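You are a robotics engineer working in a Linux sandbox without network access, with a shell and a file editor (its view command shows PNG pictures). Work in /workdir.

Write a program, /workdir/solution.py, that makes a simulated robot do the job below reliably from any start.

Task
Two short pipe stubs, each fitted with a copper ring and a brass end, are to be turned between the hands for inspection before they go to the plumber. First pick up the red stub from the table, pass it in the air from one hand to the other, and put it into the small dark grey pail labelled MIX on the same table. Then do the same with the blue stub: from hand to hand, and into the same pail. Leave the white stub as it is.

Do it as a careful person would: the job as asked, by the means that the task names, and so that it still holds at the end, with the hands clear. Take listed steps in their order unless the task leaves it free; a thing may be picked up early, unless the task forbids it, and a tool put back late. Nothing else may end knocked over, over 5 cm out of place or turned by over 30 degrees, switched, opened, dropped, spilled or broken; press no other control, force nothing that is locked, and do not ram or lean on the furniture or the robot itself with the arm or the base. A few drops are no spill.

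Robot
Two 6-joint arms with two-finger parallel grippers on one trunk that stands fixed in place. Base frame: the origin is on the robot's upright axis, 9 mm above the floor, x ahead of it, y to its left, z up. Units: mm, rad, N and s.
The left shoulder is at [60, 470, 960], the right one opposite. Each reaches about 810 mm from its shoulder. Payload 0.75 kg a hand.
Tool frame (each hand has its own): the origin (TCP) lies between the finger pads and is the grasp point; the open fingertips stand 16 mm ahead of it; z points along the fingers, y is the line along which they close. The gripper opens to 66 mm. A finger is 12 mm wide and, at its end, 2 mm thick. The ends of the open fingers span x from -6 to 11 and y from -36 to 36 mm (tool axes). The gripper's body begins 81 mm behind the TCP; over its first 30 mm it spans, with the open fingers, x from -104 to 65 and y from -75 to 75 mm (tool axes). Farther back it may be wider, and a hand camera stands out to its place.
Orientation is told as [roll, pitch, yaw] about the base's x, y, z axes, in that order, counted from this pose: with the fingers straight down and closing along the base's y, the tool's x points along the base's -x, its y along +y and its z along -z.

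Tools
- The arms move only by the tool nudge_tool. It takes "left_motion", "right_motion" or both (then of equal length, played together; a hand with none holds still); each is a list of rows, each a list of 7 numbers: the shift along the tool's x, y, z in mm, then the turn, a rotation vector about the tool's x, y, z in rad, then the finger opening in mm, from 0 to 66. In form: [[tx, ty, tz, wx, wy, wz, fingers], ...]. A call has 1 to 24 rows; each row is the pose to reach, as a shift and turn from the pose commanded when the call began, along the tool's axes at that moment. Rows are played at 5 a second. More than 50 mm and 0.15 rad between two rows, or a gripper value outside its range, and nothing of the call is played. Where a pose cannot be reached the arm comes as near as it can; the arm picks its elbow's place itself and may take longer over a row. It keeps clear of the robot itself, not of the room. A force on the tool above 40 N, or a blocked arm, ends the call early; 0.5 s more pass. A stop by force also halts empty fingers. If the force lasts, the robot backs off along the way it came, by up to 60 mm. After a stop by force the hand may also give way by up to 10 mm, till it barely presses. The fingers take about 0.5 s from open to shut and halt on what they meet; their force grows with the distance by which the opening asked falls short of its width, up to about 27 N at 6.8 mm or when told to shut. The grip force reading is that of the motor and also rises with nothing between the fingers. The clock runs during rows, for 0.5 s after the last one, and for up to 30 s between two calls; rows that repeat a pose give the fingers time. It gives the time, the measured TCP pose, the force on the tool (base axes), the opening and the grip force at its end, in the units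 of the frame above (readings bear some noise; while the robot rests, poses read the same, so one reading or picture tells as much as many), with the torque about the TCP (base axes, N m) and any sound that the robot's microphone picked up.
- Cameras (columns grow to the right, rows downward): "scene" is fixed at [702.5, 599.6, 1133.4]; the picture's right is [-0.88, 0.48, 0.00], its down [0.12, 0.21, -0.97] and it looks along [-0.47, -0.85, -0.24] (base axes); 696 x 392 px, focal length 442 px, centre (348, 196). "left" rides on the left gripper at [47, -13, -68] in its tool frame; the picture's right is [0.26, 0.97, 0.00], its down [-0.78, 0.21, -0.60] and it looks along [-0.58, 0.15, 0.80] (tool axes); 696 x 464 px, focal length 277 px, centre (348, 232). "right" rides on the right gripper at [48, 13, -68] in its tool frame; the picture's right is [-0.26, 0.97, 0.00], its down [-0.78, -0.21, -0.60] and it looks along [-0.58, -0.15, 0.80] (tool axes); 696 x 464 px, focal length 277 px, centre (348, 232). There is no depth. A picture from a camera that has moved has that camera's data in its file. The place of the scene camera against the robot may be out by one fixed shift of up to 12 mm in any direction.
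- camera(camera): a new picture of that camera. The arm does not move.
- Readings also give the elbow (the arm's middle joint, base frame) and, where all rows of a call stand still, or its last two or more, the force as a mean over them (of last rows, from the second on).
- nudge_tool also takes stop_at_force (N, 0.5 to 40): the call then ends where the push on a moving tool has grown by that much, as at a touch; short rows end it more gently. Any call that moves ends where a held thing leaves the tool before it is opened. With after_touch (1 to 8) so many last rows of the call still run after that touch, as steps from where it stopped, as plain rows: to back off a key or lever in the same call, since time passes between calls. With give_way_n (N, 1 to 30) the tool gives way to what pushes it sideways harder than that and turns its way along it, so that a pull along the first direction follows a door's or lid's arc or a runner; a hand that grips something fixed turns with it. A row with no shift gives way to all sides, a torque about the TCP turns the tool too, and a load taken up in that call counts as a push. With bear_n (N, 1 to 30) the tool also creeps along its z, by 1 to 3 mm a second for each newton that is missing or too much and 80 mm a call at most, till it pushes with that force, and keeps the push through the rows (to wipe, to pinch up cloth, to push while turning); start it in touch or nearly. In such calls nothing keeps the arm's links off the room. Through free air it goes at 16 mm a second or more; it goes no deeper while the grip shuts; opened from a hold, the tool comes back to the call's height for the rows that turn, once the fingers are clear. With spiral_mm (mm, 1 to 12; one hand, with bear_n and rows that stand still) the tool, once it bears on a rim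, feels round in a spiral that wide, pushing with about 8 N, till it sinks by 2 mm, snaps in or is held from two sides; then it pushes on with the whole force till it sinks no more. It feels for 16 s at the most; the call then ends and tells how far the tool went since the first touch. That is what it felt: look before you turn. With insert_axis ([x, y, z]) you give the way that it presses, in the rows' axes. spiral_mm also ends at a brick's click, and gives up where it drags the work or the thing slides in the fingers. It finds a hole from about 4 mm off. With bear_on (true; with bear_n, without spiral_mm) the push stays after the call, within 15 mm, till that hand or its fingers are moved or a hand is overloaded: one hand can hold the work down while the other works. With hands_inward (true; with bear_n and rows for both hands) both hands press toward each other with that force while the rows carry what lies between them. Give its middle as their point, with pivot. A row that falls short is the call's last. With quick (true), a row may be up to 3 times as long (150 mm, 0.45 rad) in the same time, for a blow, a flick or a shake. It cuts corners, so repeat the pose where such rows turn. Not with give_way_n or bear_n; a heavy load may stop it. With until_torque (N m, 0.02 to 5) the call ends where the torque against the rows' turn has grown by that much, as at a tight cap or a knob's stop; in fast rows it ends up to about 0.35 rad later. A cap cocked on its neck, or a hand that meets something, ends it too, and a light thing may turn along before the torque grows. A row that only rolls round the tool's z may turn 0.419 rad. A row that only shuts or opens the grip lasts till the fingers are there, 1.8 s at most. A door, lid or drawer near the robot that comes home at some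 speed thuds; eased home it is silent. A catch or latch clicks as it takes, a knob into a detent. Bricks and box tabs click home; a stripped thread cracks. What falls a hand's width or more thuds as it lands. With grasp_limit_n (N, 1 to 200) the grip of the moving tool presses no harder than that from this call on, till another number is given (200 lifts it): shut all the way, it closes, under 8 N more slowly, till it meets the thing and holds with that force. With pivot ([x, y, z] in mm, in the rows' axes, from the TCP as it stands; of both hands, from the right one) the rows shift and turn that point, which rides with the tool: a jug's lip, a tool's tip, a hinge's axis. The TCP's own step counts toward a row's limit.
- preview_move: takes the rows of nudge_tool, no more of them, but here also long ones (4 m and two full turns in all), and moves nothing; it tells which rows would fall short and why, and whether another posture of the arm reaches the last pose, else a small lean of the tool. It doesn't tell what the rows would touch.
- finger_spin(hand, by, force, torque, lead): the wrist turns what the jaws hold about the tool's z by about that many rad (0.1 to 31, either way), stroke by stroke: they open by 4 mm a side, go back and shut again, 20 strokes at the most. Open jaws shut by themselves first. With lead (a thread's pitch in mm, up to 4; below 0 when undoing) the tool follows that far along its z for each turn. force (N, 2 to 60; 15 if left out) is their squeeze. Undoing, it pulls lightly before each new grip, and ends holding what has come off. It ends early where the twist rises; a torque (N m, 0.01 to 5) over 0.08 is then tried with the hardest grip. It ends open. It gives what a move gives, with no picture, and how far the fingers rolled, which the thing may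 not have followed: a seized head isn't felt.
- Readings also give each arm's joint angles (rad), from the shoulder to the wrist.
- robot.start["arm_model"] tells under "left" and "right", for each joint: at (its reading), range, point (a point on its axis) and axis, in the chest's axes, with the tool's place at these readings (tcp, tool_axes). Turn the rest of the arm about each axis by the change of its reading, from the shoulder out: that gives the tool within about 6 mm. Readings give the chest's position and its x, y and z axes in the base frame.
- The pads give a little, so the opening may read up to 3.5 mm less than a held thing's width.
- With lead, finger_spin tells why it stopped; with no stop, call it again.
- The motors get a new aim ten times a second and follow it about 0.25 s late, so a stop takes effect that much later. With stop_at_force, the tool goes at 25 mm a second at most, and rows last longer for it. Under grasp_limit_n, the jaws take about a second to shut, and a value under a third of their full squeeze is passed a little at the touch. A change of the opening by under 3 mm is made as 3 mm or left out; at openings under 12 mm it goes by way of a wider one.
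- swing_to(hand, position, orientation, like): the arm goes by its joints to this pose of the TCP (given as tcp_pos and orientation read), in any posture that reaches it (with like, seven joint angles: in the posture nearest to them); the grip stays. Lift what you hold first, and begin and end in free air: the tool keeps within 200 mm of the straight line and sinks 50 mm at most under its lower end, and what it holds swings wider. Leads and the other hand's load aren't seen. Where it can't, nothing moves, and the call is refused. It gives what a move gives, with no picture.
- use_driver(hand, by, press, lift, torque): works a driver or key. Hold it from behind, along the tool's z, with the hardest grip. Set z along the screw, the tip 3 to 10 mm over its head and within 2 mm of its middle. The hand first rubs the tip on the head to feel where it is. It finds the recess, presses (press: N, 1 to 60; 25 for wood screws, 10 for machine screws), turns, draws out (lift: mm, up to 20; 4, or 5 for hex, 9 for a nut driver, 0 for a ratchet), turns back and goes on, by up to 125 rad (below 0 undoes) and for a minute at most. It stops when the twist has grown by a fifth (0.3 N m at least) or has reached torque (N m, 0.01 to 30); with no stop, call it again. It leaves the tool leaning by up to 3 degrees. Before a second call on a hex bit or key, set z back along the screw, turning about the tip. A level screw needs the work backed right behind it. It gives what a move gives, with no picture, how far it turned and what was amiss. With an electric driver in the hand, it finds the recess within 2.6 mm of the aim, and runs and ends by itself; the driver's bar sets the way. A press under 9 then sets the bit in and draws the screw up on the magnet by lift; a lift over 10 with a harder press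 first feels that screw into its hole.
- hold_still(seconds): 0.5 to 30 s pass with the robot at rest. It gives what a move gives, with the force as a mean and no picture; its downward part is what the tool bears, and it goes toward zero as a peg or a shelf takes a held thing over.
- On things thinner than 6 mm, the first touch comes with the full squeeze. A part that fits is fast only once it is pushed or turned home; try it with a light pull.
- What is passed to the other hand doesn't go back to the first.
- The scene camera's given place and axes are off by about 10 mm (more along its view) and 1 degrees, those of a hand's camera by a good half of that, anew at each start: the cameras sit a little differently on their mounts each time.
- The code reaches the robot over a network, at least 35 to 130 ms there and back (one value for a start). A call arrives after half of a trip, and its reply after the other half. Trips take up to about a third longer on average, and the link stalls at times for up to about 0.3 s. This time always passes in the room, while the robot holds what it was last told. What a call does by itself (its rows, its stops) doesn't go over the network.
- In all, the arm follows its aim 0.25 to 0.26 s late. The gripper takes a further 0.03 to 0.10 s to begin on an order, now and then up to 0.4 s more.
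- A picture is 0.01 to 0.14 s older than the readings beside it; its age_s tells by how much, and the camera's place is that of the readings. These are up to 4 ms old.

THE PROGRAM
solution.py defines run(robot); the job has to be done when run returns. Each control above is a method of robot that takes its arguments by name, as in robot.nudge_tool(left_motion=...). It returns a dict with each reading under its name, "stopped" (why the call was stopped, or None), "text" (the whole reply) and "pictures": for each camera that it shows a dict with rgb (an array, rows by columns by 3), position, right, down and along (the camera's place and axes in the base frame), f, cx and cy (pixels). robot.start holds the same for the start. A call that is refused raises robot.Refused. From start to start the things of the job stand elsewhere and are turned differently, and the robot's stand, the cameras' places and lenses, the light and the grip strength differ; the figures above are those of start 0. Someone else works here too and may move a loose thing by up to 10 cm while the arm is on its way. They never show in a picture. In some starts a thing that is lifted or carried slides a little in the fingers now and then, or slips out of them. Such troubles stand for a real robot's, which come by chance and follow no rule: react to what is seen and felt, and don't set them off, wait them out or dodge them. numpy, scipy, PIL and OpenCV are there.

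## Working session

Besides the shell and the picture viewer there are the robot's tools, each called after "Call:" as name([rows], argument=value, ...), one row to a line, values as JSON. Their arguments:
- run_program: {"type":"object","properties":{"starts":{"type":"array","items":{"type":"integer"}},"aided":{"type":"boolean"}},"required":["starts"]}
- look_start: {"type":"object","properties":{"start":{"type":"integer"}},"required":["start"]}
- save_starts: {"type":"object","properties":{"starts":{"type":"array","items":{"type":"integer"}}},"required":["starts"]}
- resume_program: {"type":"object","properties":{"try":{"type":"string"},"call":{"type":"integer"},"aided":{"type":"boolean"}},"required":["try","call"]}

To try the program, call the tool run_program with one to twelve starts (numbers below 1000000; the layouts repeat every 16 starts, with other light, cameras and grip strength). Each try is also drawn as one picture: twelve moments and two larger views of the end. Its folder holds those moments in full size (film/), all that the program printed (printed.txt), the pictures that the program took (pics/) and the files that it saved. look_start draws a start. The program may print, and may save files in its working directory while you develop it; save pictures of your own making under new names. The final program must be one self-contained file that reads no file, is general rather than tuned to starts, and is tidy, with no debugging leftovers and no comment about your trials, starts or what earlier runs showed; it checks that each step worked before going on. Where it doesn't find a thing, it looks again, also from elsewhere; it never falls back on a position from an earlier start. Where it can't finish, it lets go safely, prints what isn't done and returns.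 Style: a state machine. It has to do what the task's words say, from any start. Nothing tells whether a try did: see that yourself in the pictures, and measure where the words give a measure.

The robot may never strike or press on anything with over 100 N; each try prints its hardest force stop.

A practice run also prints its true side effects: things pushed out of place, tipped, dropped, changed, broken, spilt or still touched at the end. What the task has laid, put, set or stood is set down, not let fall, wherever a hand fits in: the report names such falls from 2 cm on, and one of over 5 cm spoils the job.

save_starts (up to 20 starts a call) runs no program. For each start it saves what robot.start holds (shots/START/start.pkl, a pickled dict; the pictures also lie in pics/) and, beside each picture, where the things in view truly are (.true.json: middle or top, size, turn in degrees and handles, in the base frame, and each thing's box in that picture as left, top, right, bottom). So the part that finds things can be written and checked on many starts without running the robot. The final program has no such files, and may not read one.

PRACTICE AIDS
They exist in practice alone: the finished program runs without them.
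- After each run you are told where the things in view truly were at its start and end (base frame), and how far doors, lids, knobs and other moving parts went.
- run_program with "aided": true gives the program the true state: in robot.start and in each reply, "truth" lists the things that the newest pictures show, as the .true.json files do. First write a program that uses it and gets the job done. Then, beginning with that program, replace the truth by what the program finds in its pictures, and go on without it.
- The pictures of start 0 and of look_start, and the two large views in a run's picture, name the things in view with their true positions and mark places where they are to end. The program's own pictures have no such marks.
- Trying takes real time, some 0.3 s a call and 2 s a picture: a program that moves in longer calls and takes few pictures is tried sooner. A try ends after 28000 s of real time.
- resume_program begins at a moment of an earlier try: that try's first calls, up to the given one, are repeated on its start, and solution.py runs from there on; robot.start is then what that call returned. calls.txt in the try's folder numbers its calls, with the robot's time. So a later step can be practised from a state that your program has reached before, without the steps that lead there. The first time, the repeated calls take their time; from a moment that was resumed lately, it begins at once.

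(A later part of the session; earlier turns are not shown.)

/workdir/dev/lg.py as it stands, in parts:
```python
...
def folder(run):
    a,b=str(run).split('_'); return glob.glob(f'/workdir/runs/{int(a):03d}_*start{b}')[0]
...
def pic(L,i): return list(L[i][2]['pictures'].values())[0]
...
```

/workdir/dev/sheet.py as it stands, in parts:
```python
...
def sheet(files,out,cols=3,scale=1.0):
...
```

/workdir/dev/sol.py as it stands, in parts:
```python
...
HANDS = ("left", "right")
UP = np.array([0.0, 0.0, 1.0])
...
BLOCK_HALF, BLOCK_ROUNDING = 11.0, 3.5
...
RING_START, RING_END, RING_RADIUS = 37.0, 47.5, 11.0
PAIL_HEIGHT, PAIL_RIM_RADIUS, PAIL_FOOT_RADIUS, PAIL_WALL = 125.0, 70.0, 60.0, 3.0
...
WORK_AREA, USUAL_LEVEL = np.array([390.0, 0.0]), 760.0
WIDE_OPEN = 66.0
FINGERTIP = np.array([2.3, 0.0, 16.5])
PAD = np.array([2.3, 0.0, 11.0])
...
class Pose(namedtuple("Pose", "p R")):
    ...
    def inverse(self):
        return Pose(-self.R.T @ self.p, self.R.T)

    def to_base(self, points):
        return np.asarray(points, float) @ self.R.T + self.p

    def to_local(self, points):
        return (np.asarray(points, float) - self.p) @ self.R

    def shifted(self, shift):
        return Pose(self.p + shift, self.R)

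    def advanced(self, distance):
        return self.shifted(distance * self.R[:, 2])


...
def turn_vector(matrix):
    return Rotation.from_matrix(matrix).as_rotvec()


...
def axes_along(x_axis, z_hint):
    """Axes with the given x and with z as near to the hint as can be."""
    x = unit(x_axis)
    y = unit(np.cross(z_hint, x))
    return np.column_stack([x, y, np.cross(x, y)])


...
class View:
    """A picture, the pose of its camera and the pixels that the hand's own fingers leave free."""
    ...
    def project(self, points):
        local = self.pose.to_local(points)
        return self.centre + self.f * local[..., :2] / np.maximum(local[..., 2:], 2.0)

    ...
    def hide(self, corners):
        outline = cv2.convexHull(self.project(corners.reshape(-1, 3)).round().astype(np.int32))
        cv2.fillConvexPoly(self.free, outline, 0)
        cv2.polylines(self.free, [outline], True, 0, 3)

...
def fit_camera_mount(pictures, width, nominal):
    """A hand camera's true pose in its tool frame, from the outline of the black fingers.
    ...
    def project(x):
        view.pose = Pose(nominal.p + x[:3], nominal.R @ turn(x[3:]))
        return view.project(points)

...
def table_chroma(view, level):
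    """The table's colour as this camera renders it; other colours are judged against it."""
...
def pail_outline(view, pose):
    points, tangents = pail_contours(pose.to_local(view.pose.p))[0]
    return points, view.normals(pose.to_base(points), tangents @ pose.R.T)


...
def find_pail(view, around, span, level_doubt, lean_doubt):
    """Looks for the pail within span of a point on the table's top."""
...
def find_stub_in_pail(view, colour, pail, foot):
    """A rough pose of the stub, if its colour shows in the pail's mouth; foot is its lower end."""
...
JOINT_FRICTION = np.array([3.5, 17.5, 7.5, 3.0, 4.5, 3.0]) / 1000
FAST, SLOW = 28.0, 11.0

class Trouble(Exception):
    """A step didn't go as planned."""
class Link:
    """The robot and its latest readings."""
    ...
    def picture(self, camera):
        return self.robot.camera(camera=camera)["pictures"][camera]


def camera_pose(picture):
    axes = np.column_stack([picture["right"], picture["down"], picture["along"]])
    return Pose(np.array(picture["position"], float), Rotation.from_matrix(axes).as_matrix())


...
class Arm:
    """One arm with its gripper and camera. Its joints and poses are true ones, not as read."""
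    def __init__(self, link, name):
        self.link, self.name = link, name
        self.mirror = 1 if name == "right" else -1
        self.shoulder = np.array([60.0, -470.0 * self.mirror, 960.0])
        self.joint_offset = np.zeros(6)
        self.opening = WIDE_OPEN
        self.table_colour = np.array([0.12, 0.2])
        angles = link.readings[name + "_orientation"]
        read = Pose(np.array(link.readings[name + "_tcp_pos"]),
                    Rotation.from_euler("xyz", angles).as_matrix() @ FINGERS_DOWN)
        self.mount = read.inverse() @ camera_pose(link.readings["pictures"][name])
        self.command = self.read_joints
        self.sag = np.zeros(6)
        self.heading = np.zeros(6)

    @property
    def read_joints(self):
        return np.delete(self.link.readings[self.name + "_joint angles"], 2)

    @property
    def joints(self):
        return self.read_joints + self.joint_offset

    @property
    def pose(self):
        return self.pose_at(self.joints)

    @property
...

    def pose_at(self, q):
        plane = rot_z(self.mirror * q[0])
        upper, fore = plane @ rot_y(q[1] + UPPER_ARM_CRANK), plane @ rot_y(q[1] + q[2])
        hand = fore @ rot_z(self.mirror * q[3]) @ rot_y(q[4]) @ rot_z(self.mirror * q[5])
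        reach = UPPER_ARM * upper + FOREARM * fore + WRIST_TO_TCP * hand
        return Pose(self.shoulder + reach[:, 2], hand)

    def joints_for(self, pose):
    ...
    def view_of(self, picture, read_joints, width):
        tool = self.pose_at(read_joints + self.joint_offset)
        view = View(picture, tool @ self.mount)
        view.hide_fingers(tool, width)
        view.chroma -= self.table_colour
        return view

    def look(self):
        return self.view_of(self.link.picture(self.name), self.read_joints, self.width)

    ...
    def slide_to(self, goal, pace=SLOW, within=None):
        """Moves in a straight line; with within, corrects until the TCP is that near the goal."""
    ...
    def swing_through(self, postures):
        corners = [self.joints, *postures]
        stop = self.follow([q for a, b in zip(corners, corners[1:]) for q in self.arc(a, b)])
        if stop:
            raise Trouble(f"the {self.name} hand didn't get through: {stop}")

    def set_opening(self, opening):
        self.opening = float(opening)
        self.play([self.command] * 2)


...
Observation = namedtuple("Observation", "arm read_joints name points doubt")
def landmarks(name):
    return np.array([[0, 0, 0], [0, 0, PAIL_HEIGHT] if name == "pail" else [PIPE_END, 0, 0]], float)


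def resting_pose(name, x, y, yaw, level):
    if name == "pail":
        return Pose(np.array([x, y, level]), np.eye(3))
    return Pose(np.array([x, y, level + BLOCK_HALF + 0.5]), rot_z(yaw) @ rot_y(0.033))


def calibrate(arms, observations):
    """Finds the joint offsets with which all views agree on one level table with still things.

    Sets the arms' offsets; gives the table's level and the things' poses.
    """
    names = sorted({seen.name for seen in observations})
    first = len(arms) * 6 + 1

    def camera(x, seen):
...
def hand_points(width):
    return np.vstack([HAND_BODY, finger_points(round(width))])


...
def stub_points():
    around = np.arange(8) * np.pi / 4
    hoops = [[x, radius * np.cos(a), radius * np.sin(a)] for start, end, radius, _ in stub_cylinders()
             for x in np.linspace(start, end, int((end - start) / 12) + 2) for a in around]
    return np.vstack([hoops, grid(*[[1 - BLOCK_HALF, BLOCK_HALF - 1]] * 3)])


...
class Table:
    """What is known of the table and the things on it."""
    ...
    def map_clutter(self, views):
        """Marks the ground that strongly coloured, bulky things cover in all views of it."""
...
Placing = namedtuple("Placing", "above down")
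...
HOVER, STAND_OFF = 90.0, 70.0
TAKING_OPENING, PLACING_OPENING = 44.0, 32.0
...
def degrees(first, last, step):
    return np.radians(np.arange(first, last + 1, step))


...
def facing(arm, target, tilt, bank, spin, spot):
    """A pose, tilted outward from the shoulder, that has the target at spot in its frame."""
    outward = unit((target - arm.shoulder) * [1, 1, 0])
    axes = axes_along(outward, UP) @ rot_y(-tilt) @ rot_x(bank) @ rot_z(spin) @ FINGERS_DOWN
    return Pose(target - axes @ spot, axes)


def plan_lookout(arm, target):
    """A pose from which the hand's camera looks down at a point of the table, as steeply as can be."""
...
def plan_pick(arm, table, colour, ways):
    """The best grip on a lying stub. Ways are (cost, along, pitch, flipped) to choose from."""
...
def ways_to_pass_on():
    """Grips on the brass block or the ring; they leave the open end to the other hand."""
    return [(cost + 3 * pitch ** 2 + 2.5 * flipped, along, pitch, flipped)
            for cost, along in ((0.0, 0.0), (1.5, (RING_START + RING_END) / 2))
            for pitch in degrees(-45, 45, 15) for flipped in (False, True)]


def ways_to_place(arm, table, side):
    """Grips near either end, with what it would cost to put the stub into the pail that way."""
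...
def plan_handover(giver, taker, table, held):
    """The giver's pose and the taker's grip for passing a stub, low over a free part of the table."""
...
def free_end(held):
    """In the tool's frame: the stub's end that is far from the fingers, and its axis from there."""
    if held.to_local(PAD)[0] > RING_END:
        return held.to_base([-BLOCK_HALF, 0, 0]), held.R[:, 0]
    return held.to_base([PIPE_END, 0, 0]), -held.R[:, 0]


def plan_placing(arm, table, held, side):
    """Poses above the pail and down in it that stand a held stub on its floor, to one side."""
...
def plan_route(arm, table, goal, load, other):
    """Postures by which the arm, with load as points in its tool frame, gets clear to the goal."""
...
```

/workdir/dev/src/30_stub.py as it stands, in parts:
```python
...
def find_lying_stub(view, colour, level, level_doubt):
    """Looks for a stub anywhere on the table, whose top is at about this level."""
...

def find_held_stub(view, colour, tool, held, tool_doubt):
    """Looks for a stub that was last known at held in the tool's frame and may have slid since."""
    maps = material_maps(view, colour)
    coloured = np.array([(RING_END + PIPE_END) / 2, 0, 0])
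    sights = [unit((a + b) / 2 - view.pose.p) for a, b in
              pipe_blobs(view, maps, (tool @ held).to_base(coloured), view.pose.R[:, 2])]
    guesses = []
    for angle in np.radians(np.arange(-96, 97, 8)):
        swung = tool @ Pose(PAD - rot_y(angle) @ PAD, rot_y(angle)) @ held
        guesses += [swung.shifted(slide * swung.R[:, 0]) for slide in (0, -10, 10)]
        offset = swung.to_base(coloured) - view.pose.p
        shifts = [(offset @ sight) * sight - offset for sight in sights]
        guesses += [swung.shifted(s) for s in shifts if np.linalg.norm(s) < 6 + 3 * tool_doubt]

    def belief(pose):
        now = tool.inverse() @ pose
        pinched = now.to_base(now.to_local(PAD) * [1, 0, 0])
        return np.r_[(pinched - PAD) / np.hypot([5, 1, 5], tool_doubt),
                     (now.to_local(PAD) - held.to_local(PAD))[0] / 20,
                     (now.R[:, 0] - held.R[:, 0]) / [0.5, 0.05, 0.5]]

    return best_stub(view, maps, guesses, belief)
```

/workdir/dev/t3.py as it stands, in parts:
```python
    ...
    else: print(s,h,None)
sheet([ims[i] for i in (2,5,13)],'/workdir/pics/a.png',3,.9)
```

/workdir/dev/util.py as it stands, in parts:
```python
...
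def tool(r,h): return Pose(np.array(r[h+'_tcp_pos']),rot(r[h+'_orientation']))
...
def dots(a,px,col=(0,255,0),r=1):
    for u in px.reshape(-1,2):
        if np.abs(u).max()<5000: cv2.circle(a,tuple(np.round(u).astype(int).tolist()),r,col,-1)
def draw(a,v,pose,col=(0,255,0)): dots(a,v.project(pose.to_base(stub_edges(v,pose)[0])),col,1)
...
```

```bash
cd /workdir/dev; cat > src/60_job.py <<'E'
# ---------------------------------------------------------------- the job

# Tilt, bank and spin of the hand in degrees: views from many sides tell the joints' offsets.
SURVEY_VIEWS = ((30, 15, -100), (12, -12, -35), (36, -15, 30), (18, 15, 100))
MOST_SETBACKS = 8


class State(enum.Enum):
    SURVEY = enum.auto()
    LOCATE = enum.auto()
    PICK = enum.auto()
    PRESENT = enum.auto()
    TAKE = enum.auto()
    HAND_OFF = enum.auto()
    CARRY = enum.auto()
    SET_DOWN = enum.auto()
    CONFIRM = enum.auto()
    RECOVER = enum.auto()
    GIVE_UP = enum.auto()
    FINISH = enum.auto()
    END = enum.auto()


def lying(pose, along, height=None):
    """A seen pose made level, keeping its heading and its point at along."""
    axes = resting_pose("stub", 0, 0, np.arctan2(pose.R[1, 0], pose.R[0, 0]), 0).R
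    origin = pose.p + along * (pose.R[:, 0] - axes[:, 0])
    return Pose(origin if height is None else np.r_[origin[:2], height], axes)


def stray(a, b):
    """How far the ends of a stub in one pose lie from those in another."""
    ends = landmarks("stub")
    return float(np.linalg.norm(a.to_base(ends) - b.to_base(ends), axis=1).max())


class Job:
    """The state machine. Each state is the method of its name, which gives the next state."""

    def __init__(self, robot):
        self.link = Link(robot)
        self.giver, self.taker = self.arms = [Arm(self.link, name) for name in HANDS]
        self.table = Table(USUAL_LEVEL)
        self.waiting = ["red", "blue"]
        self.passed = False
        self.held = None
        self.taking_grip = None
        self.placing = None
        self.setbacks = 0

    def run(self):
        state = State.SURVEY
        while state is not State.END:
            try:
                state = getattr(self, state.name.lower())()
            except Trouble as trouble:
                print(f"{state.name}: {trouble}")
                self.setbacks += 1
                state = {State.GIVE_UP: State.FINISH, State.FINISH: State.END}.get(
                    state, State.RECOVER if self.setbacks < MOST_SETBACKS else State.GIVE_UP)
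        for colour in self.waiting:
            print(f"Not done: the {colour} stub hasn't been passed on and put into the pail.")

    @property
    def colour(self):
        return self.waiting[0]

    @property
    def carrier(self):
        return self.taker if self.passed else self.giver

    @property
    def side(self):
        return 1 if len(self.waiting) > 1 else -1

    # ------------------------------------------------------------ shared moves and looks

    def travel(self, arm, goal):
        load = hand_points(max(arm.width, arm.opening))
        if arm.is_holding:
            load = np.vstack([load, self.held.to_base(stub_points())])
        other = self.giver if arm is self.taker else self.taker
        route = goal and plan_route(arm, self.table, goal, load, other)
        if not route:
            raise Trouble(f"there is no clear way for the {arm.name} hand")
        arm.swing_through(route)

    def park(self, arm):
        rest = arm.pose_at(RESTING_POSTURE)
        if np.linalg.norm(arm.pose.p - rest.p) > 30:
            self.travel(arm, rest)

    def note_stubs(self, view):
        """Updates the places of the lying stubs that a view shows; gives their sightings."""
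        sightings = {}
        for colour in (*self.waiting, "white"):
            seen = find_lying_stub(view, colour, self.table.level, 6)
            if seen and seen.doubt < 5:
                sightings[colour] = seen
                self.table.stubs[colour] = lying(seen.pose, RING_END, self.table.level + BLOCK_HALF)
        return sightings

    def note_pail(self, view):
        """Updates the pail's place if a view shows it well; tells whether it did."""
        for span in (0, 120):
            seen = find_pail(view, self.table.pail.p, span, 3, 0.02)
            if seen and seen.doubt < 5 and seen.merit > 0.7:
                rim = seen.pose.to_base(PAIL_HEIGHT * UP)
                self.table.pail = Pose(np.r_[rim[:2], self.table.level], np.eye(3))
                return True
        return False

    def check_hold(self, arm):
        """Makes sure that the arm holds the stub and sees how it sits now; gives the view."""
        if not arm.is_holding:
            raise Trouble(f"the {self.colour} stub isn't in the {arm.name} hand")
        view = arm.look()
        seen = find_held_stub(view, self.colour, arm.pose, self.held, 0)
        if seen:
            self.held = arm.pose.inverse() @ seen.pose
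        return view

    # ------------------------------------------------------------ states

    def survey(self):
        """Looks at the table from several sides, which also calibrates cameras and joints."""
        target = np.r_[WORK_AREA, self.table.level]
        shots = {arm: [(self.link.picture(arm.name), arm.read_joints)] for arm in self.arms}
        self.giver.swing_through([RESTING_POSTURE])
        for arm in (self.taker, self.giver):
            for tilt, bank, spin in np.radians(SURVEY_VIEWS) * [1, arm.mirror, arm.mirror]:
                pose = facing(arm, target, tilt, bank, spin, np.array([-45, 0, 280]))
                arm.swing_through([arm.joints_for(pose)])
                shots[arm].append((self.link.picture(arm.name), arm.read_joints))
            if arm is self.taker:
                arm.swing_through([RESTING_POSTURE])
        for arm in self.arms:
            arm.adjust_camera(shots[arm], self.table.level)
        for level_doubt, lean_doubt in ((25, 0.08), (10, 0.03)):
            observations = [seen for arm in self.arms for shot in shots[arm]
                            for seen in observe(arm, *shot, self.table.level, level_doubt, lean_doubt)]
            if sum(seen.name == "pail" for seen in observations) < 2:
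                raise Trouble("the pail isn't to be seen")
            self.table.level, things = calibrate(self.arms, observations)
        self.table.pail, self.table.stubs = things.pop("pail"), things
        self.table.map_clutter([arm.view_of(*shot, arm.width) for arm in self.arms for shot in shots[arm]])
        return State.PICK if self.colour in things else State.LOCATE

    def locate(self):
        """Looks for the stub where it was last, then all round, with either hand."""
        last = self.table.stubs.pop(self.colour, None)
        places = [last.to_base([RING_END, 0, 0])[:2]] if last else []
        places += [self.table.pail.p[:2], *(WORK_AREA + [[0, 0], [0, 150], [-40, -150], [160, 60]])]
        other = self.giver if self.passed else self.taker
        for arm, idle in ((self.carrier, other), (other, self.carrier)):
            self.park(idle)
            for lookout in filter(None, (plan_lookout(arm, np.r_[p, self.table.level]) for p in places)):
                self.travel(arm, lookout)
                view = arm.look()
                if self.note_pail(view) and find_stub_in_pail(view, self.colour, self.table.pail,
                                                              self.table.pail.p):
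                    return State.CONFIRM if self.passed else State.GIVE_UP
                if self.colour in self.note_stubs(view):
                    self.park(other)
                    return State.PICK
        raise Trouble(f"the {self.colour} stub isn't to be seen")

    def pick(self):
        """Comes down on the stub in steps, looking before each, then grips and lifts it."""
        arm, table = self.carrier, self.table
        ways = ways_to_place(arm, table, self.side) if self.passed else ways_to_pass_on()
        for _ in range(4):
            stub, pail = table.stubs[self.colour], table.pail
            grip = plan_pick(arm, table, self.colour, ways)
            if not grip:
                raise Trouble(f"the {arm.name} hand can't get at the {self.colour} stub")
            self.travel(arm, (stub @ grip.tool).advanced(-HOVER))
            arm.opening = grip.opening
            along = grip.tool.to_base(PAD)[0]
            for back, slack in ((35, 20), (0, 10), (None, 7)):
                view = arm.look()
                self.note_pail(view)
                seen = self.note_stubs(view).get(self.colour)
                if back is None or not seen:
                    seen = find_held_stub(view, self.colour, stub @ grip.tool, grip.tool.inverse(), 3)
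                if not seen:
                    raise Trouble(f"the {self.colour} stub is no longer where it was")
                if stray(seen.pose, stub) > slack or np.linalg.norm(table.pail.p - pail.p) > 25:
                    break
                stub = lying(seen.pose, along)
                if back is None:
                    return self.grip_and_lift(arm, stub)
                arm.slide_to((stub @ grip.tool).advanced(-back), within=None if back else 2)
            arm.slide_to((stub @ grip.tool).advanced(-HOVER), FAST)
            arm.opening = WIDE_OPEN
        raise Trouble(f"the {self.colour} stub doesn't stay where it is seen")

    def grip_and_lift(self, arm, stub):
        arm.set_opening(0)
        self.held = pinched(arm.pose.inverse() @ stub)
        if not arm.is_holding:
            raise Trouble(f"the fingers missed the {self.colour} stub")
        arm.slide_to(arm.pose.advanced(-25).shifted(30 * UP))
        self.check_hold(arm)
        return State.CARRY if self.passed else State.PRESENT

    def present(self):
        """Holds the stub up with its open end toward the other hand."""
        self.park(self.taker)
        plan = plan_handover(self.giver, self.taker, self.table, self.held)
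        if not plan:
            raise Trouble("the hands can't meet with the stub held this way")
        pose, self.taking_grip = plan
        self.travel(self.giver, pose)
        self.check_hold(self.giver)
        return State.TAKE

    def take(self):
        """Brings the second hand onto the open end in steps, looking before each, and grips."""
        arm, grip = self.taker, self.taking_grip
        stub = self.giver.pose @ self.held
        self.travel(arm, (stub @ grip).advanced(-STAND_OFF))
        arm.opening = TAKING_OPENING
        for back, doubt in ((35, 12), (0, 4), (0, 3)):
            seen = find_held_stub(arm.look(), self.colour, stub @ self.held.inverse(), self.held, doubt)
            if not seen or not self.giver.is_holding:
                raise Trouble(f"the {self.colour} stub isn't where it should be handed over")
            stub = seen.pose
            arm.slide_to((stub @ grip).advanced(-back), within=None if back else 1.5)
        arm.set_opening(0)
        if not arm.is_holding:
            raise Trouble(f"the second hand missed the {self.colour} stub")
        return State.HAND_OFF

    def hand_off(self):
        """The first hand lets go and draws back."""
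        self.passed, self.held = True, self.taking_grip.inverse()
        self.giver.set_opening(TAKING_OPENING)
        self.giver.slide_to(self.giver.pose.advanced(-STAND_OFF))
        self.giver.opening = WIDE_OPEN
        return State.CARRY

    def carry(self):
        """Takes the stub to above the pail, and checks both there."""
        arm, table = self.taker, self.table
        table.stubs.pop(self.colour, None)
        self.park(self.giver)
        self.check_hold(arm)
        for _ in range(3):
            held, pail = self.held, table.pail
            placing = plan_placing(arm, table, held, self.side).plan
            if not placing:
                raise Trouble("the hand can't bring the stub into the pail")
            self.travel(arm, placing.above)
            view = self.check_hold(arm)
            view.hide((arm.pose @ self.held).to_base(stub_points()))
            if not self.note_pail(view):
                raise Trouble("the pail isn't under the hand")
            shift = table.pail.p - pail.p + placing.down.R @ (free_end(held)[0] - free_end(self.held)[0])
            if stray(held, self.held) < 8 and np.linalg.norm(shift) < 15:
                self.placing = Placing(*(pose.shifted(shift) for pose in placing))
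                return State.SET_DOWN
        raise Trouble("the stub or the pail doesn't stay where it is seen")

    def set_down(self):
        """Stands the stub on the pail's floor, lets go and draws the hand out."""
        arm = self.taker
        arm.slide_to(self.placing.above)
        arm.slide_to(self.placing.down, within=3)
        arm.set_opening(PLACING_OPENING)
        arm.slide_to(arm.pose.shifted(30 * (arm.pose @ self.held).R[:, 0]))
        arm.slide_to(self.placing.above, FAST)
        arm.opening = WIDE_OPEN
        return State.CONFIRM

    def confirm(self):
        """Looks into the pail for the stub."""
        table = self.table
        foot = self.placing.down.to_base(free_end(self.held)[0]) if self.placing else table.pail.p
        for arm, idle in (self.arms, self.arms[::-1]):
            self.park(idle)
            self.travel(arm, plan_lookout(arm, table.pail.p + 40 * UP))
            view = arm.look()
            inside = self.note_pail(view) and find_stub_in_pail(view, self.colour, table.pail, foot)
            if inside:
                table.stubs[self.waiting.pop(0)] = inside
                self.passed, self.placing, self.setbacks = False, None, 0
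                if not self.waiting:
                    return State.FINISH
                self.park(self.taker)
                self.note_stubs(view)
                return State.PICK if self.colour in table.stubs else State.LOCATE
        raise Trouble(f"the {self.colour} stub doesn't show in the pail")

    def recover(self):
        """Frees the empty hands and goes on from wherever the stub is now."""
        if not self.table.pail:
            return State.SURVEY
        if self.giver.is_holding and self.taker.is_holding:
            return State.HAND_OFF
        for arm in (self.taker, self.giver):
            if not arm.is_holding and arm.opening < WIDE_OPEN:
                arm.set_opening(max(arm.opening, PLACING_OPENING))
                arm.slide_to(arm.pose.advanced(-STAND_OFF), FAST)
                arm.opening = WIDE_OPEN
        if self.taker.is_holding:
            return State.CARRY if self.passed else State.HAND_OFF
        if self.giver.is_holding:
            self.check_hold(self.giver)
            return State.PRESENT
        return State.LOCATE

    def give_up(self):
        return State.FINISH

    def finish(self):
        for arm in self.arms:
            self.park(arm)
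        return State.END


def run(robot):
    Job(robot).run()
E
python3 - <<'E'
p='/workdir/dev/src/40_arm.py'; s=open(p).read()
s=s.replace('''FAST, SLOW =''','''RESTING_POSTURE = np.array([0.5, -0.15, 1.75, 0.0, 1.5, 0.0])
FAST, SLOW =''')
s=s.replace('''    def pose_at(self, q):''','''    @property
    def is_holding(self):
        return self.opening == 0 and self.width > 6

    def pose_at(self, q):''')
s=s.replace('''        self.mount = read.inverse() @ camera_pose(link.readings["pictures"][name])
''','''        self.mount = self.given_mount = read.inverse() @ camera_pose(link.readings["pictures"][name])
''')
s=s.replace('''    def look(self):''','''    def adjust_camera(self, shots, level):
        """Finds how the camera sits and renders colours, from (picture, read joints) pairs."""
        pictures = [picture for picture, _ in shots]
        fits = [fit_camera_mount(some, self.width, self.given_mount) for some in (pictures, pictures[:1])]
        self.mount = max(fits, key=lambda fit: fit[1])[0]
        casts = [table_chroma(self.view_of(*shot, self.width), level) for shot in shots]
        self.table_colour += np.median([cast for cast in casts if cast is not None] or [0], axis=0)

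    def look(self):''')
open(p,'w').write(s)
p='/workdir/dev/src/45_calib.py'; s=open(p).read()
s=s.replace('''def calibrate(''','''def observe(arm, picture, read_joints, level, level_doubt, lean_doubt):
    """The things that a picture shows well, each as its landmarks in the camera's frame."""
    view = arm.view_of(picture, read_joints, arm.width)
    sightings = {colour: find_lying_stub(view, colour, level, level_doubt)
                 for colour in ("red", "blue", "white")}
    sightings["pail"] = find_pail(view, np.r_[WORK_AREA + [50, 0], level], 220, level_doubt, lean_doubt)
    return [Observation(arm, read_joints, name, view.pose.to_local(seen.pose.to_base(landmarks(name))),
                        seen.doubt) for name, seen in sightings.items() if seen and seen.doubt < 6]


def calibrate(''')
open(p,'w').write(s)
p='/workdir/dev/src/30_stub.py'; s=open(p).read()
s=s.replace('''def find_held_stub(''','''def pinched(held):
    """A stub's pose in the tool's frame once the fingers have pushed it into their mid-plane."""
    return Pose(held.p * [1, 0, 1], axes_along(held.R[:, 0] * [1, 0, 1], held.R[:, 2] * [1, 0, 1]))


def find_held_stub(''').replace('''        pinched = now.to_base(now.to_local(PAD) * [1, 0, 0])
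        return np.r_[(pinched - PAD)''','''        gripped = now.to_base(now.to_local(PAD) * [1, 0, 0])
        return np.r_[(gripped - PAD)''')
open(p,'w').write(s)
E
cat > tail.py <<'E'


# ======== practice logging only
import pickle as _pickle, time as _time, os as _os, traceback as _tb
np.set_printoptions(precision=1, suppress=True, linewidth=200)
_trace = []
def _t(*a): _trace.append(' '.join(str(x) for x in a))
class _Proxy:
    def __init__(s, r): s.r=r; s.start=r.start; s.Refused=r.Refused; s.log=[('start',{},r.start)]; s.job=None; s.ev=[]
    def __getattr__(s, n):
        def f(**k):
            rep=getattr(s.r,n)(**k); s.log.append((n,k,rep)); i=len(s.log)-1
            if n=='camera':
                _t('#',i,'cam',k['camera'],[(t['name'][:4],t['centre'],t.get('yaw'),t.get('tilt')) for t in rep.get('truth',[]) if 'stub' in t['name'] or 'pail' in t['name']])
            else:
                h='left' if 'left_motion' in k else 'right'
                _t('#',i,h,len(k.get(h+'_motion',[])),'t',rep['time_s'],'F',rep[h+'_ft_force'],'w',rep['left_width'],rep['right_width'],rep['stopped'] or '', rep['text'][:200] if ('reach' in rep['text'] or 'clear' in rep['text']) else '', [l for l in rep['text'].split('\n') if 'sound' in l or 'thud' in l or 'heard' in l] or '')
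            return rep
        return f
def _wrap(owner, name, show):
    fn = owner[name] if isinstance(owner, dict) else getattr(owner, name)
    def g(*a, **k):
        t=_time.process_time(); r=fn(*a, **k)
        try: _t('  ',name,show(r,*a,**k),'(%.1fs)'%(_time.process_time()-t))
        except Exception as e: _t('  ',name,'?',e)
        return r
    if isinstance(owner, dict): owner[name]=g
    else: setattr(owner,name,g)
_P=[None]
def _ev(kind,view,pose,extra=None):
    _P[0].ev.append((view.index,kind,tuple(view.pose),pose and tuple(pose),extra))
def _sg(r): return r and '%s ax %s m%.2f d%.1f'%(r.pose.to_base([45.5,0,0]),r.pose.R[:,0]*100,r.merit,r.doubt)
def _s1(r,view,colour,level,ld):
    if hasattr(view,'index'): _ev(colour,view,r and r.pose)
    return colour,_sg(r)
def _s2(r,view,colour,tool,held,d):
    _ev(colour,view,r and r.pose,(tuple(tool),tuple(held),d)); n=r and tool.inverse()@r.pose
    return _sg(r), r and 'pad %s -> %s pitch %.0f -> %.0f'%(held.to_local(PAD),n.to_local(PAD),np.degrees(np.arctan2(-held.R[2,0],-held.R[0,0])),np.degrees(np.arctan2(-n.R[2,0],-n.R[0,0])))
def _s3(r,view,*a):
    if hasattr(view,'index'): _ev('pail',view,r and r.pose,a)
    return r and '%s m%.2f d%.1f'%(r.pose.to_base([0,0,125]),r.merit,r.doubt)
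_G=globals()
_wrap(_G,'find_lying_stub',_s1); _wrap(_G,'find_held_stub',_s2); _wrap(_G,'find_pail',_s3)
_wrap(_G,'find_stub_in_pail',lambda r,v,c,*a:(_ev(c,v,r),r and (r.p,r.R[:,0]*100))[1])
_wrap(_G,'fit_camera_mount',lambda r,*a:(r[0].p,round(r[1],2)))
_wrap(_G,'calibrate',lambda r,arms,obs:(len(obs),round(r[0],1),[np.degrees(a.joint_offset) for a in arms],{k:v.to_base([0 if k=='pail' else 45.5,0,0]) for k,v in r[1].items()}))
_wrap(_G,'plan_pick',lambda r,*a:r and (r.tool.to_base(FINGERTIP),r.tool.R[:,2]*100,'flip' if r.tool.R[1,1]<0 else '',r.opening))
_wrap(_G,'plan_handover',lambda r,g,t,tab,held,*a:r and ((r[0]@held).p,(r[0]@held).R[:,0]*100,g.joints_for(r[0])*100,t.joints_for(r[0]@held@r[1])*100))
_wrap(_G,'plan_placing',lambda r,arm,tab,held,*a:r.plan and (round(r.cost,1),r.plan.down.to_base(free_end(held)[0])-tab.pail.p,r.plan.down.R@free_end(held)[1]*100,arm.joints_for(r.plan.down)*100))
_wrap(Arm,'slide_to',lambda r,arm,goal,*a,**k:(goal.p,'err',arm.pose.p-goal.p,np.degrees(turn_vector(goal.R.T@arm.pose.R))))
_observe=observe
def observe(*a):
    n=len(_trace); r=_observe(*a); del _trace[n:]; return r
_look=Arm.look
def _look2(s):
    v=_look(s); v.index=len(_P[0].log)-1; return v
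Arm.look=_look2
def _enter(name):
    fn=getattr(Job,name)
    def g(s): _t('==',name.upper()); return fn(s)
    setattr(Job,name,g)
for _s in State:
    if _s is not State.END: _enter(_s.name.lower())
_print=print
def print(*a): _t('!!',*a); _print(*a)
def run(robot):
    del _trace[:]
    p=_P[0]=_Proxy(robot); job=Job(p)
    try: job.run()
    except Exception: _t(_tb.format_exc()); raise
    finally:
        open('trace.txt','w').write('\n'.join(_trace).replace('array','')+'\n')
        _pickle.dump(p.log,open('log.pkl','wb'))
        _pickle.dump(dict(ev=p.ev,level=job.table.level,arms={a.name:(tuple(a.mount),a.joint_offset,a.table_colour) for a in job.arms}),open('ev.pkl','wb'))
E
cat > build.sh <<'E'
#!/bin/bash
cd /workdir; cat dev/src/[0-9]*.py > dev/sol.py
if [ "$1" = final ]; then cp dev/sol.py solution.py; else cat dev/sol.py dev/tail.py > solution.py; fi
python3 -c "import solution"; rm -rf __pycache__
E
cat > ev.py <<'E'
"""python3 ev.py RUN_START cols scale idx... -> pics/a.png with the fits drawn"""
from util import *
L=load(sys.argv[1]); E=pickle.load(open(folder(sys.argv[1])+'/ev.pkl','rb'))
out=[]
for i in map(int,sys.argv[4:]):
    c=pic(L,i); a=np.array(c['rgb']).copy()
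    for j,kind,vp,pose,ex in E['ev']:
        if j==i and pose:
            v=View(c,Pose(*vp)); pose=Pose(*pose)
            if kind=='pail': dots(a,v.project(pose.to_base(pail_outline(v,pose)[0])),(255,0,255))
            else: draw(a,v,pose)
    cv2.putText(a,str(i),(5,25),0,.8,(255,255,0),2); out.append(a)
sheet(out,'/workdir/pics/a.png',int(sys.argv[2]),float(sys.argv[3]))
E
bash build.sh
```

```text
(no output)
```

Call:
run_program(starts=[0], aided=true)

```text
start 0: the program ran to its end; ended at 219 s after 116 calls; force stops 0; side effects: none; picture: runs/005_start0/film.png
truly, at the start (base frame, mm): pipe stub with ring middle [443.0, 114.0, 761.0], turned -115.0 degrees; mixing pail middle [487.0, -67.0, 814.0], turned -86.0 degrees; pipe stub with ring middle [359.0, 59.0, 761.0], turned -87.0 degrees; socket case right catch middle [301.0, 314.0, 808.0], turned to 0.0 degrees (shut 0.0, open 80.0); pipe stub with ring middle [387.0, -90.0, 761.0], turned -87.0 degrees; socket case lid middle [388.0, 397.0, 824.0], turned to -0.0 degrees (shut 0.0, open 100.0); socket case middle [389.0, 397.0, 781.0], turned -87.0 degrees; socket case left catch middle [292.0, 470.0, 808.0], turned to 0.0 degrees (shut 0.0, open 80.0)
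truly, at the end (base frame, mm): pipe stub with ring middle [509.0, -76.0, 812.0], turned -93.0 degrees; mixing pail middle [487.0, -67.0, 814.0], turned -86.0 degrees; pipe stub with ring middle [475.0, -35.0, 812.0], turned -93.0 degrees; socket case lid middle [388.0, 397.0, 824.0], turned to -0.0 degrees (shut 0.0, open 100.0); socket case right catch middle [301.0, 314.0, 808.0], turned to 0.0 degrees (shut 0.0, open 80.0); socket case middle [389.0, 397.0, 781.0], turned -87.0 degrees; pipe stub with ring middle [387.0, -90.0, 761.0], turned -87.0 degrees; marking case lid middle [738.0, 287.0, 834.0], turned to -0.0 degrees (shut 0.0, open 100.0)
truly, parts that move: socket case right catch turns from 0 (shut) to 80 (open) degrees: 0 at the start, 0 to 0 on the way, 0 at the end; socket case lid turns from 0 (shut) to 100 (open) degrees: -0 at the start, -0 to -0 on the way, -0 at the end; socket case left catch turns from 0 (shut) to 80 (open) degrees: 0 at the start, 0 to 0 on the way, 0 at the end; bit case right catch turns from 0 (shut) to 80 (open) degrees: 0 at the start, 0 to 0 on the way, 0 at the end; marking case lid turns from 0 (shut) to 100 (open) degrees: -0 at the start, -0 to -0 on the way, -0 at the end; marking case left catch turns from 0 (shut) to 80 (open) degrees: 0 at the start, 0 to 0 on the way, 0 at the end
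PICK: the blue stub is no longer where it was
```

View /workdir/runs/005_start0/film.png

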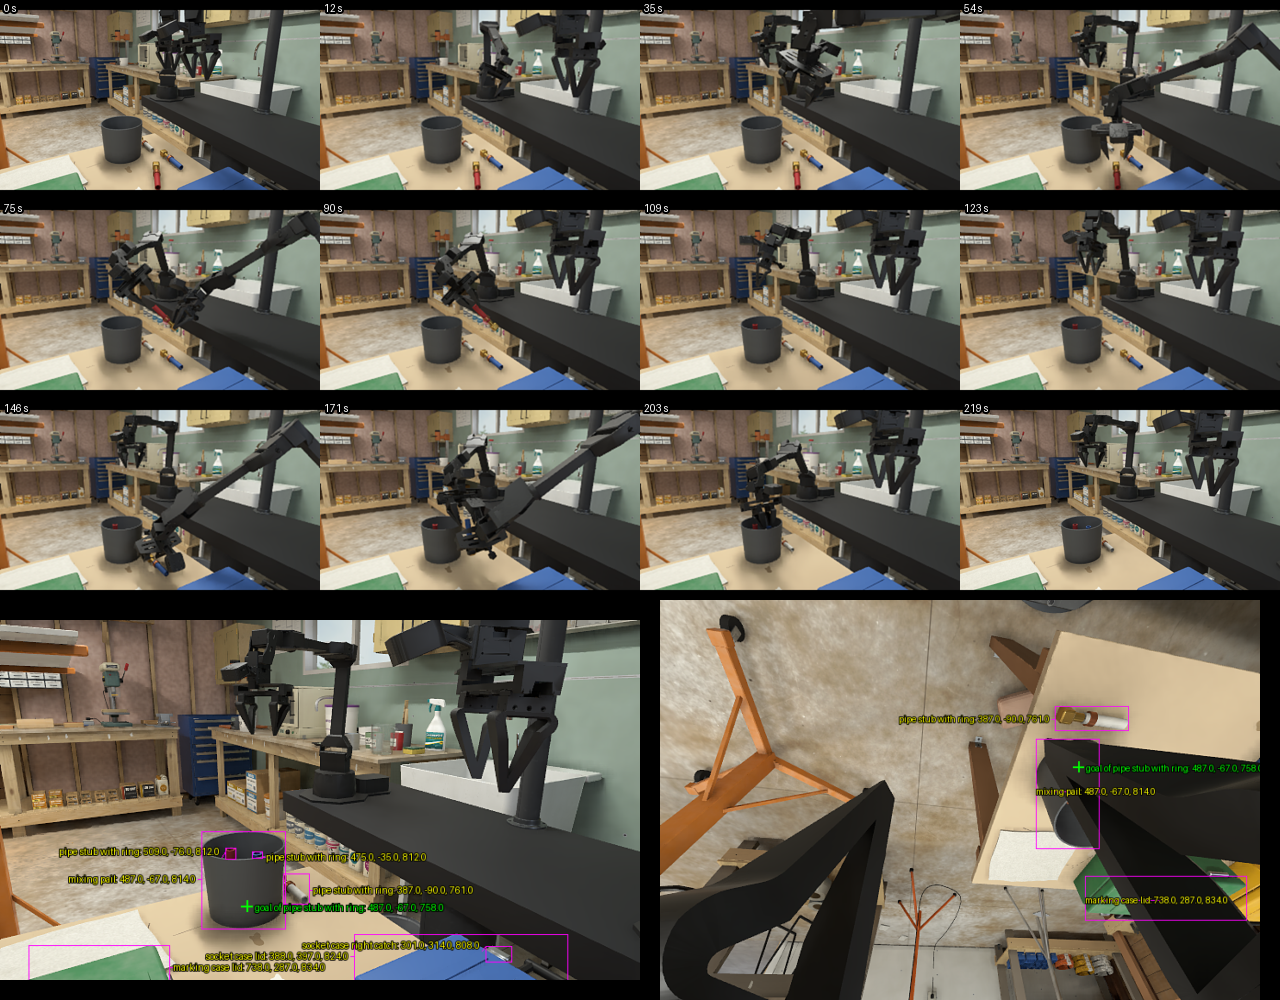

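```bash
cd /workdir; sed -n '1,/CONFIRM/p' runs/005_start0/trace.txt | sed 's/\.0,/,/g; s/\.0\]/]/g' | cut -c1-330 | grep -v "cam .*xxx" | awk 'NR<22 && /cam/ {next} {print}'
```

```text
== SURVEY
# 3 left 9 t 2.6 F [12.1, -7.8, 5.4] w 65.9 65.9   
# 4 right 11 t 5.3 F [13.3, 12.3, 2.3] w 65.9 65.9   
# 6 right 13 t 8.6 F [-5.6, -18.9, -6.7] w 65.9 65.9   
# 8 right 12 t 11.7 F [2.7, 15.8, 0.2] w 65.9 65.9   
# 10 right 19 t 16.2 F [-19.5, -12.6, -7.3] w 65.9 65.9   
# 12 right 21 t 21.1 F [12.4, 8.5, 3.8] w 65.9 65.9   
# 13 left 14 t 24.4 F [-1.1, 1.6, 4.1] w 65.9 65.9   
# 15 left 13 t 27.7 F [-4.6, 17.1, -6.2] w 65.9 65.9   
# 17 left 12 t 30.8 F [3.3, -12.9, -1.9] w 65.9 65.9   
# 19 left 19 t 35.2 F [-15.9, 8.3, -5.8] w 65.9 65.9   
   fit_camera_mount (([ 44.2, -14.9, -68.5]), 1.0) (0.1s)
   fit_camera_mount (([ 44.2, -14.8, -68.4]), 0.97) (0.1s)
   fit_camera_mount (([ 50. ,  11.3, -69.7]), 1.0) (0.1s)
   fit_camera_mount (([ 50. ,  11.4, -69.7]), 1.0) (0.1s)
   calibrate (32, np.float64(753.3), [([-0. , -0.3,  0. , -0.2,  2.9, -6.9]), ([-1.3, -0.6,  0.4,  3.3,  2.1, -0.5])], {'blue': ([351.7,  59.6, 763.3]), 'pail': ([477.8, -65.1, 753.3]), 'red': ([437. , 115.3, 763.3]), 'white': ([381.3, -88.4, 763.3])}) (0.4s)
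   calibrate (32, np.float64(752.4), [([ 0. , -0.3,  0. , -0.2,  2.9, -6.9]), ([-1.3, -0.5,  0.4,  3.4,  2.1, -0.4])], {'blue': ([351.5,  59.5, 762.4]), 'pail': ([477.5, -65.4, 752.4]), 'red': ([436.8, 115. , 762.4]), 'white': ([380.9, -88.8, 762.4])}) (0.4s)
== PICK
   plan_pick (([ 0. ,  0. , -8.3]), ([   0.,    0., -100.]), '', 46) (0.0s)
# 21 left 24 t 48.7 F [-8.7, 9, 1.2] w 65.9 65.9   
# 22 left 11 t 51.5 F [-12.8, 15.1, 0.7] w 65.9 65.9   
# 23 cam left [('pipe', [443, 114, 761], -115, 2), ('mixi', [487, -67, 814], -86, 0), ('pipe', [359, 59, 761], -87, 2), ('pipe', [387, -90, 761], -87, 2)]
   find_pail None (0.0s)
   find_pail None (0.0s)
   find_lying_stub ('red', '[436.1 117.1 762.1] ax [42.4 90.5 -2.1] m0.91 d0.7') (0.1s)
   find_lying_stub ('blue', '[351.  61. 763.] ax [-6.4 99.7 -3.5] m0.92 d1.0') (0.1s)
   find_lying_stub ('white', None) (0.1s)
# 24 left 8 t 54.0 F [0.6, -0.4, 4.7] w 46.0 65.9   
   slide_to (([418.4,  79.2, 806.1]), 'err', ([-0.8, -0.2, -0.7]), ([-0. , -0.1, -0.1])) (0.0s)
# 25 cam left [('pipe', [443, 114, 761], -115, 2), ('mixi', [487, -67, 814], -86, 0), ('pipe', [359, 59, 761], -87, 2), ('pipe', [387, -90, 761], -87, 2)]
   find_pail None (0.0s)
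   find_pail None (0.0s)
   find_lying_stub ('red', '[436.6 116.7 762.6] ax [42.6 90.5 -1.7] m0.89 d0.4') (0.1s)
   find_lying_stub ('blue', '[351.6  60.4 763.8] ax [-7.4 99.6 -5.3] m0.91 d0.6') (0.1s)
   find_lying_stub ('white', None) (0.1s)
# 26 left 6 t 56.1 F [-2.2, 2.8, 5.3] w 46.0 65.9   
# 27 left 3 t 57.2 F [-11.3, 13.7, 2.6] w 46.0 65.9   
# 28 left 3 t 58.5 F [15.6, -15.8, -4.7] w 46.0 65.9   
   slide_to (([418.3,  77.9, 771.5]), 'err', ([-0.7,  1.4, -1. ]), ([-0. , -0.2,  0.1])) (0.0s)
# 29 cam left [('pipe', [443, 114, 761], -115, 2), ('mixi', [487, -67, 814], -86, 0), ('pipe', [359, 59, 761], -87, 2), ('pipe', [387, -90, 761], -87, 2)]
   find_pail None (0.0s)
   find_pail None (0.0s)
   find_lying_stub ('red', '[436.4 116.7 763.4] ax [42.1 90.7 -2. ] m0.89 d0.3') (0.1s)
   find_lying_stub ('blue', '[352.5  59.9 764.8] ax [-9.5 99.4 -6.1] m0.85 d0.6') (0.1s)
   find_lying_stub ('white', None) (0.1s)
   find_held_stub ('[436.4 116.6 763.5] ax [42.1 90.7 -2.1] m0.89 d0.3', 'pad [ 0.   0.  -2.8] -> [ 0.2  0.1 -3.8] pitch -0 -> 1') (0.2s)
# 30 left 2 t 60.1 F [8.5, -8.6, -0.1] w 21.1 65.9   
# 31 left 7 t 62.1 F [0.7, -1.1, -9.1] w 21.1 65.9   
   slide_to (([416.9,  80.6, 824.9]), 'err', ([-2.1,  0.3, -4.6]), ([-0.8, -0.1,  0.2])) (0.0s)
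# 32 cam left [('pipe', [441, 116, 812], -116, 2), ('mixi', [487, -67, 814], -86, 0), ('pipe', [359, 59, 761], -87, 2), ('pipe', [387, -90, 761], -87, 2)]
   find_held_stub ('[433.4 118.5 813.7] ax [44.4 89.6 -2.7] m0.86 d0.3', 'pad [ 1.4  0.  -5.4] -> [ 1.1 -0.  -5.5] pitch -0 -> 0') (0.2s)
== PRESENT
   plan_handover (([325.9,  36.8, 868.8]), ([ 61.2, -35.4,  70.7]), ([ 134.1,   63.3,  153.8, -102.9,  116.9,  158.7]), ([ 70.8,  69.2, 117.2,  90.1, 124.7, -47. ])) (3.1s)
# 33 left 18 t 69.6 F [4.5, -18.5, -6.5] w 21.1 65.9   
# 34 cam left [('pipe', [361, 20, 899], 150, 53), ('mixi', [487, -67, 814], -86, 0), ('pipe', [359, 59, 761], -87, 2), ('pipe', [387, -90, 761], -87, 2)]
   find_held_stub ('[357.9  21.4 900.7] ax [ 57.4 -36.9  73.1] m0.66 d0.4', 'pad [ 1.1 -0.  -5.5] -> [-0.6 -0.5 -0.8] pitch 0 -> 2') (0.2s)
== TAKE
# 35 right 14 t 73.3 F [-16.4, -13.5, -0.7] w 21.1 65.9   
# 36 cam right [('pipe', [361, 20, 899], 150, 53), ('mixi', [487, -67, 814], -86, 0), ('pipe', [359, 59, 761], -87, 2), ('pipe', [387, -90, 761], -87, 2)]
   find_held_stub ('[355.1  18.9 903. ] ax [ 59.5 -35.5  72.1] m0.94 d1.0', 'pad [-0.6 -0.5 -0.8] -> [-1.4  1.9 -5.8] pitch 2 -> 1') (0.2s)
# 37 right 5 t 75.1 F [-10.8, -10.1, 1.6] w 21.1 44.1   
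   slide_to (([395.6, -23.5, 961.6]), 'err', ([ 1.1,  1.1, -0.8]), ([ 0.1, -0. , -0.4])) (0.0s)
# 38 cam right [('pipe', [361, 20, 900], 150, 53), ('mixi', [487, -67, 814], -86, 0), ('pipe', [359, 59, 761], -87, 2), ('pipe', [387, -90, 761], -87, 2)]
   find_held_stub ('[356.2  19.4 903.3] ax [ 59.1 -36.1  72.1] m0.91 d0.7', 'pad [-0.6 -0.5 -0.8] -> [-1.2 -1.5  0.1] pitch 2 -> 3') (0.2s)
# 39 right 6 t 77.3 F [0.6, -1, 6.1] w 21.1 44.1   
   slide_to (([383.8,  -0.4, 938.6]), 'err', ([-0.9, -0.2, -0.8]), ([ 0. ,  0.3, -0. ])) (0.0s)
# 40 cam right [('pipe', [361, 20, 900], 150, 53), ('mixi', [487, -67, 814], -86, 0), ('pipe', [359, 59, 761], -87, 2), ('pipe', [387, -90, 761], -87, 2)]
   find_held_stub ('[355.7  21.1 901.2] ax [ 58.8 -36.5  72.1] m0.94 d0.4', 'pad [-0.6 -0.5 -0.8] -> [ 1.8 -1.5  0.3] pitch 2 -> 2') (0.2s)
# 41 right 3 t 78.8 F [7, 4.6, 5] w 21.1 44.1   
# 42 right 3 t 80.0 F [-2.9, -0.6, -7.6] w 21.1 44.1   
# 43 right 3 t 81.2 F [-3.9, -4.9, -7.5] w 21.1 44.1   
   slide_to (([383.2,   1. , 936.5]), 'err', ([-1. ,  0.1,  0.5]), ([-0.3,  0.2, -0.4])) (0.0s)
# 44 right 2 t 82.3 F [-5.5, -5.2, -1.9] w 21.1 16.0   
== HAND_OFF
# 45 left 2 t 83.5 F [3.3, -17, -6.4] w 44.1 16.0   
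# 46 left 9 t 85.9 F [1.3, 0.3, -9.3] w 44.1 16.0   
   slide_to (([269.9,  26.5, 919. ]), 'err', ([-0.2, -0.2,  1. ]), ([-0.1, -0.1, -0.1])) (0.0s)
== CARRY
# 47 left 19 t 90.3 F [11.1, -7.7, 3.1] w 65.9 16.0   
# 48 cam right [('pipe', [361, 20, 900], 150, 53), ('mixi', [487, -67, 814], -86, 0), ('pipe', [359, 59, 761], -87, 2), ('pipe', [387, -90, 761], -87, 2)]
   find_held_stub ('[355.1  20.8 902.1] ax [ 57.5 -37.3  72.8] m0.94 d0.4', 'pad [83.4 -0.5  0.3] -> [83.2 -0.6 -0.2] pitch 68 -> 69') (0.2s)
   plan_placing (np.float64(0.7), ([ 22.4, -11.7,   3. ]), ([ -0.,   0., 100.]), ([ 83.9,  82.6,  98.8, -35. , 117.7, 122.9])) (0.5s)
# 49 right 22 t 96.2 F [-15.8, -18.2, -7.2] w 65.9 16.0   
# 50 cam right [('pipe', [487, -97, 968], 59, 84), ('mixi', [487, -67, 814], -86, 0), ('pipe', [359, 59, 761], -87, 2), ('pipe', [387, -90, 761], -87, 2)]
   find_held_stub ('[478.8 -96.8 970.7] ax [-10.4 -10.1  98.9] m0.96 d0.4', 'pad [83.2 -0.6 -0.2] -> [82.7 -0.2 -0.4] pitch 69 -> 69') (0.2s)
   find_pail [479.4 -68.8 880.9] m1.00 d1.8 (0.0s)
== SET_DOWN
# 51 right 3 t 97.7 F [-16.4, -17.1, -6.7] w 65.9 16.0   
   slide_to (([ 475. , -104.5, 1015.9]), 'err', ([1.8, 0.6, 0.1]), ([-0.2, -0.1, -0.1])) (0.0s)
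# 52 right 17 t 101.7 F [-19.4, -22.7, 0.5] w 65.9 16.0   
# 53 right 3 t 102.9 F [4.4, 6.6, 9] w 65.9 16.0   
# 54 right 3 t 104.0 F [6, 8.6, 10.3] w 65.9 16.0   
   slide_to (([499.8, -80.4, 860.1]), 'err', ([0.2, 1.7, 2.4]), ([-0.2, -0.3, -0.2])) (0.0s)
# 55 right 2 t 105.2 F [3.1, 4, 4.1] w 65.9 32.0   
# 56 right 5 t 106.8 F [-2, -2.5, -10.1] w 65.9 32.0   
   slide_to (([498.8, -82.3, 887.2]), 'err', ([ -4.1,  -3.2, -15.1]), ([ 1.3,  1.2, -0.4])) (0.0s)
# 57 right 8 t 109.0 F [17.9, 19.7, 3.8] w 65.9 32.0   
   slide_to (([ 475. , -104.5, 1015.9]), 'err', ([ 0.8, -4.2, -0.9]), ([0.5, 0.2, 0.4])) (0.0s)
== CONFIRM
```

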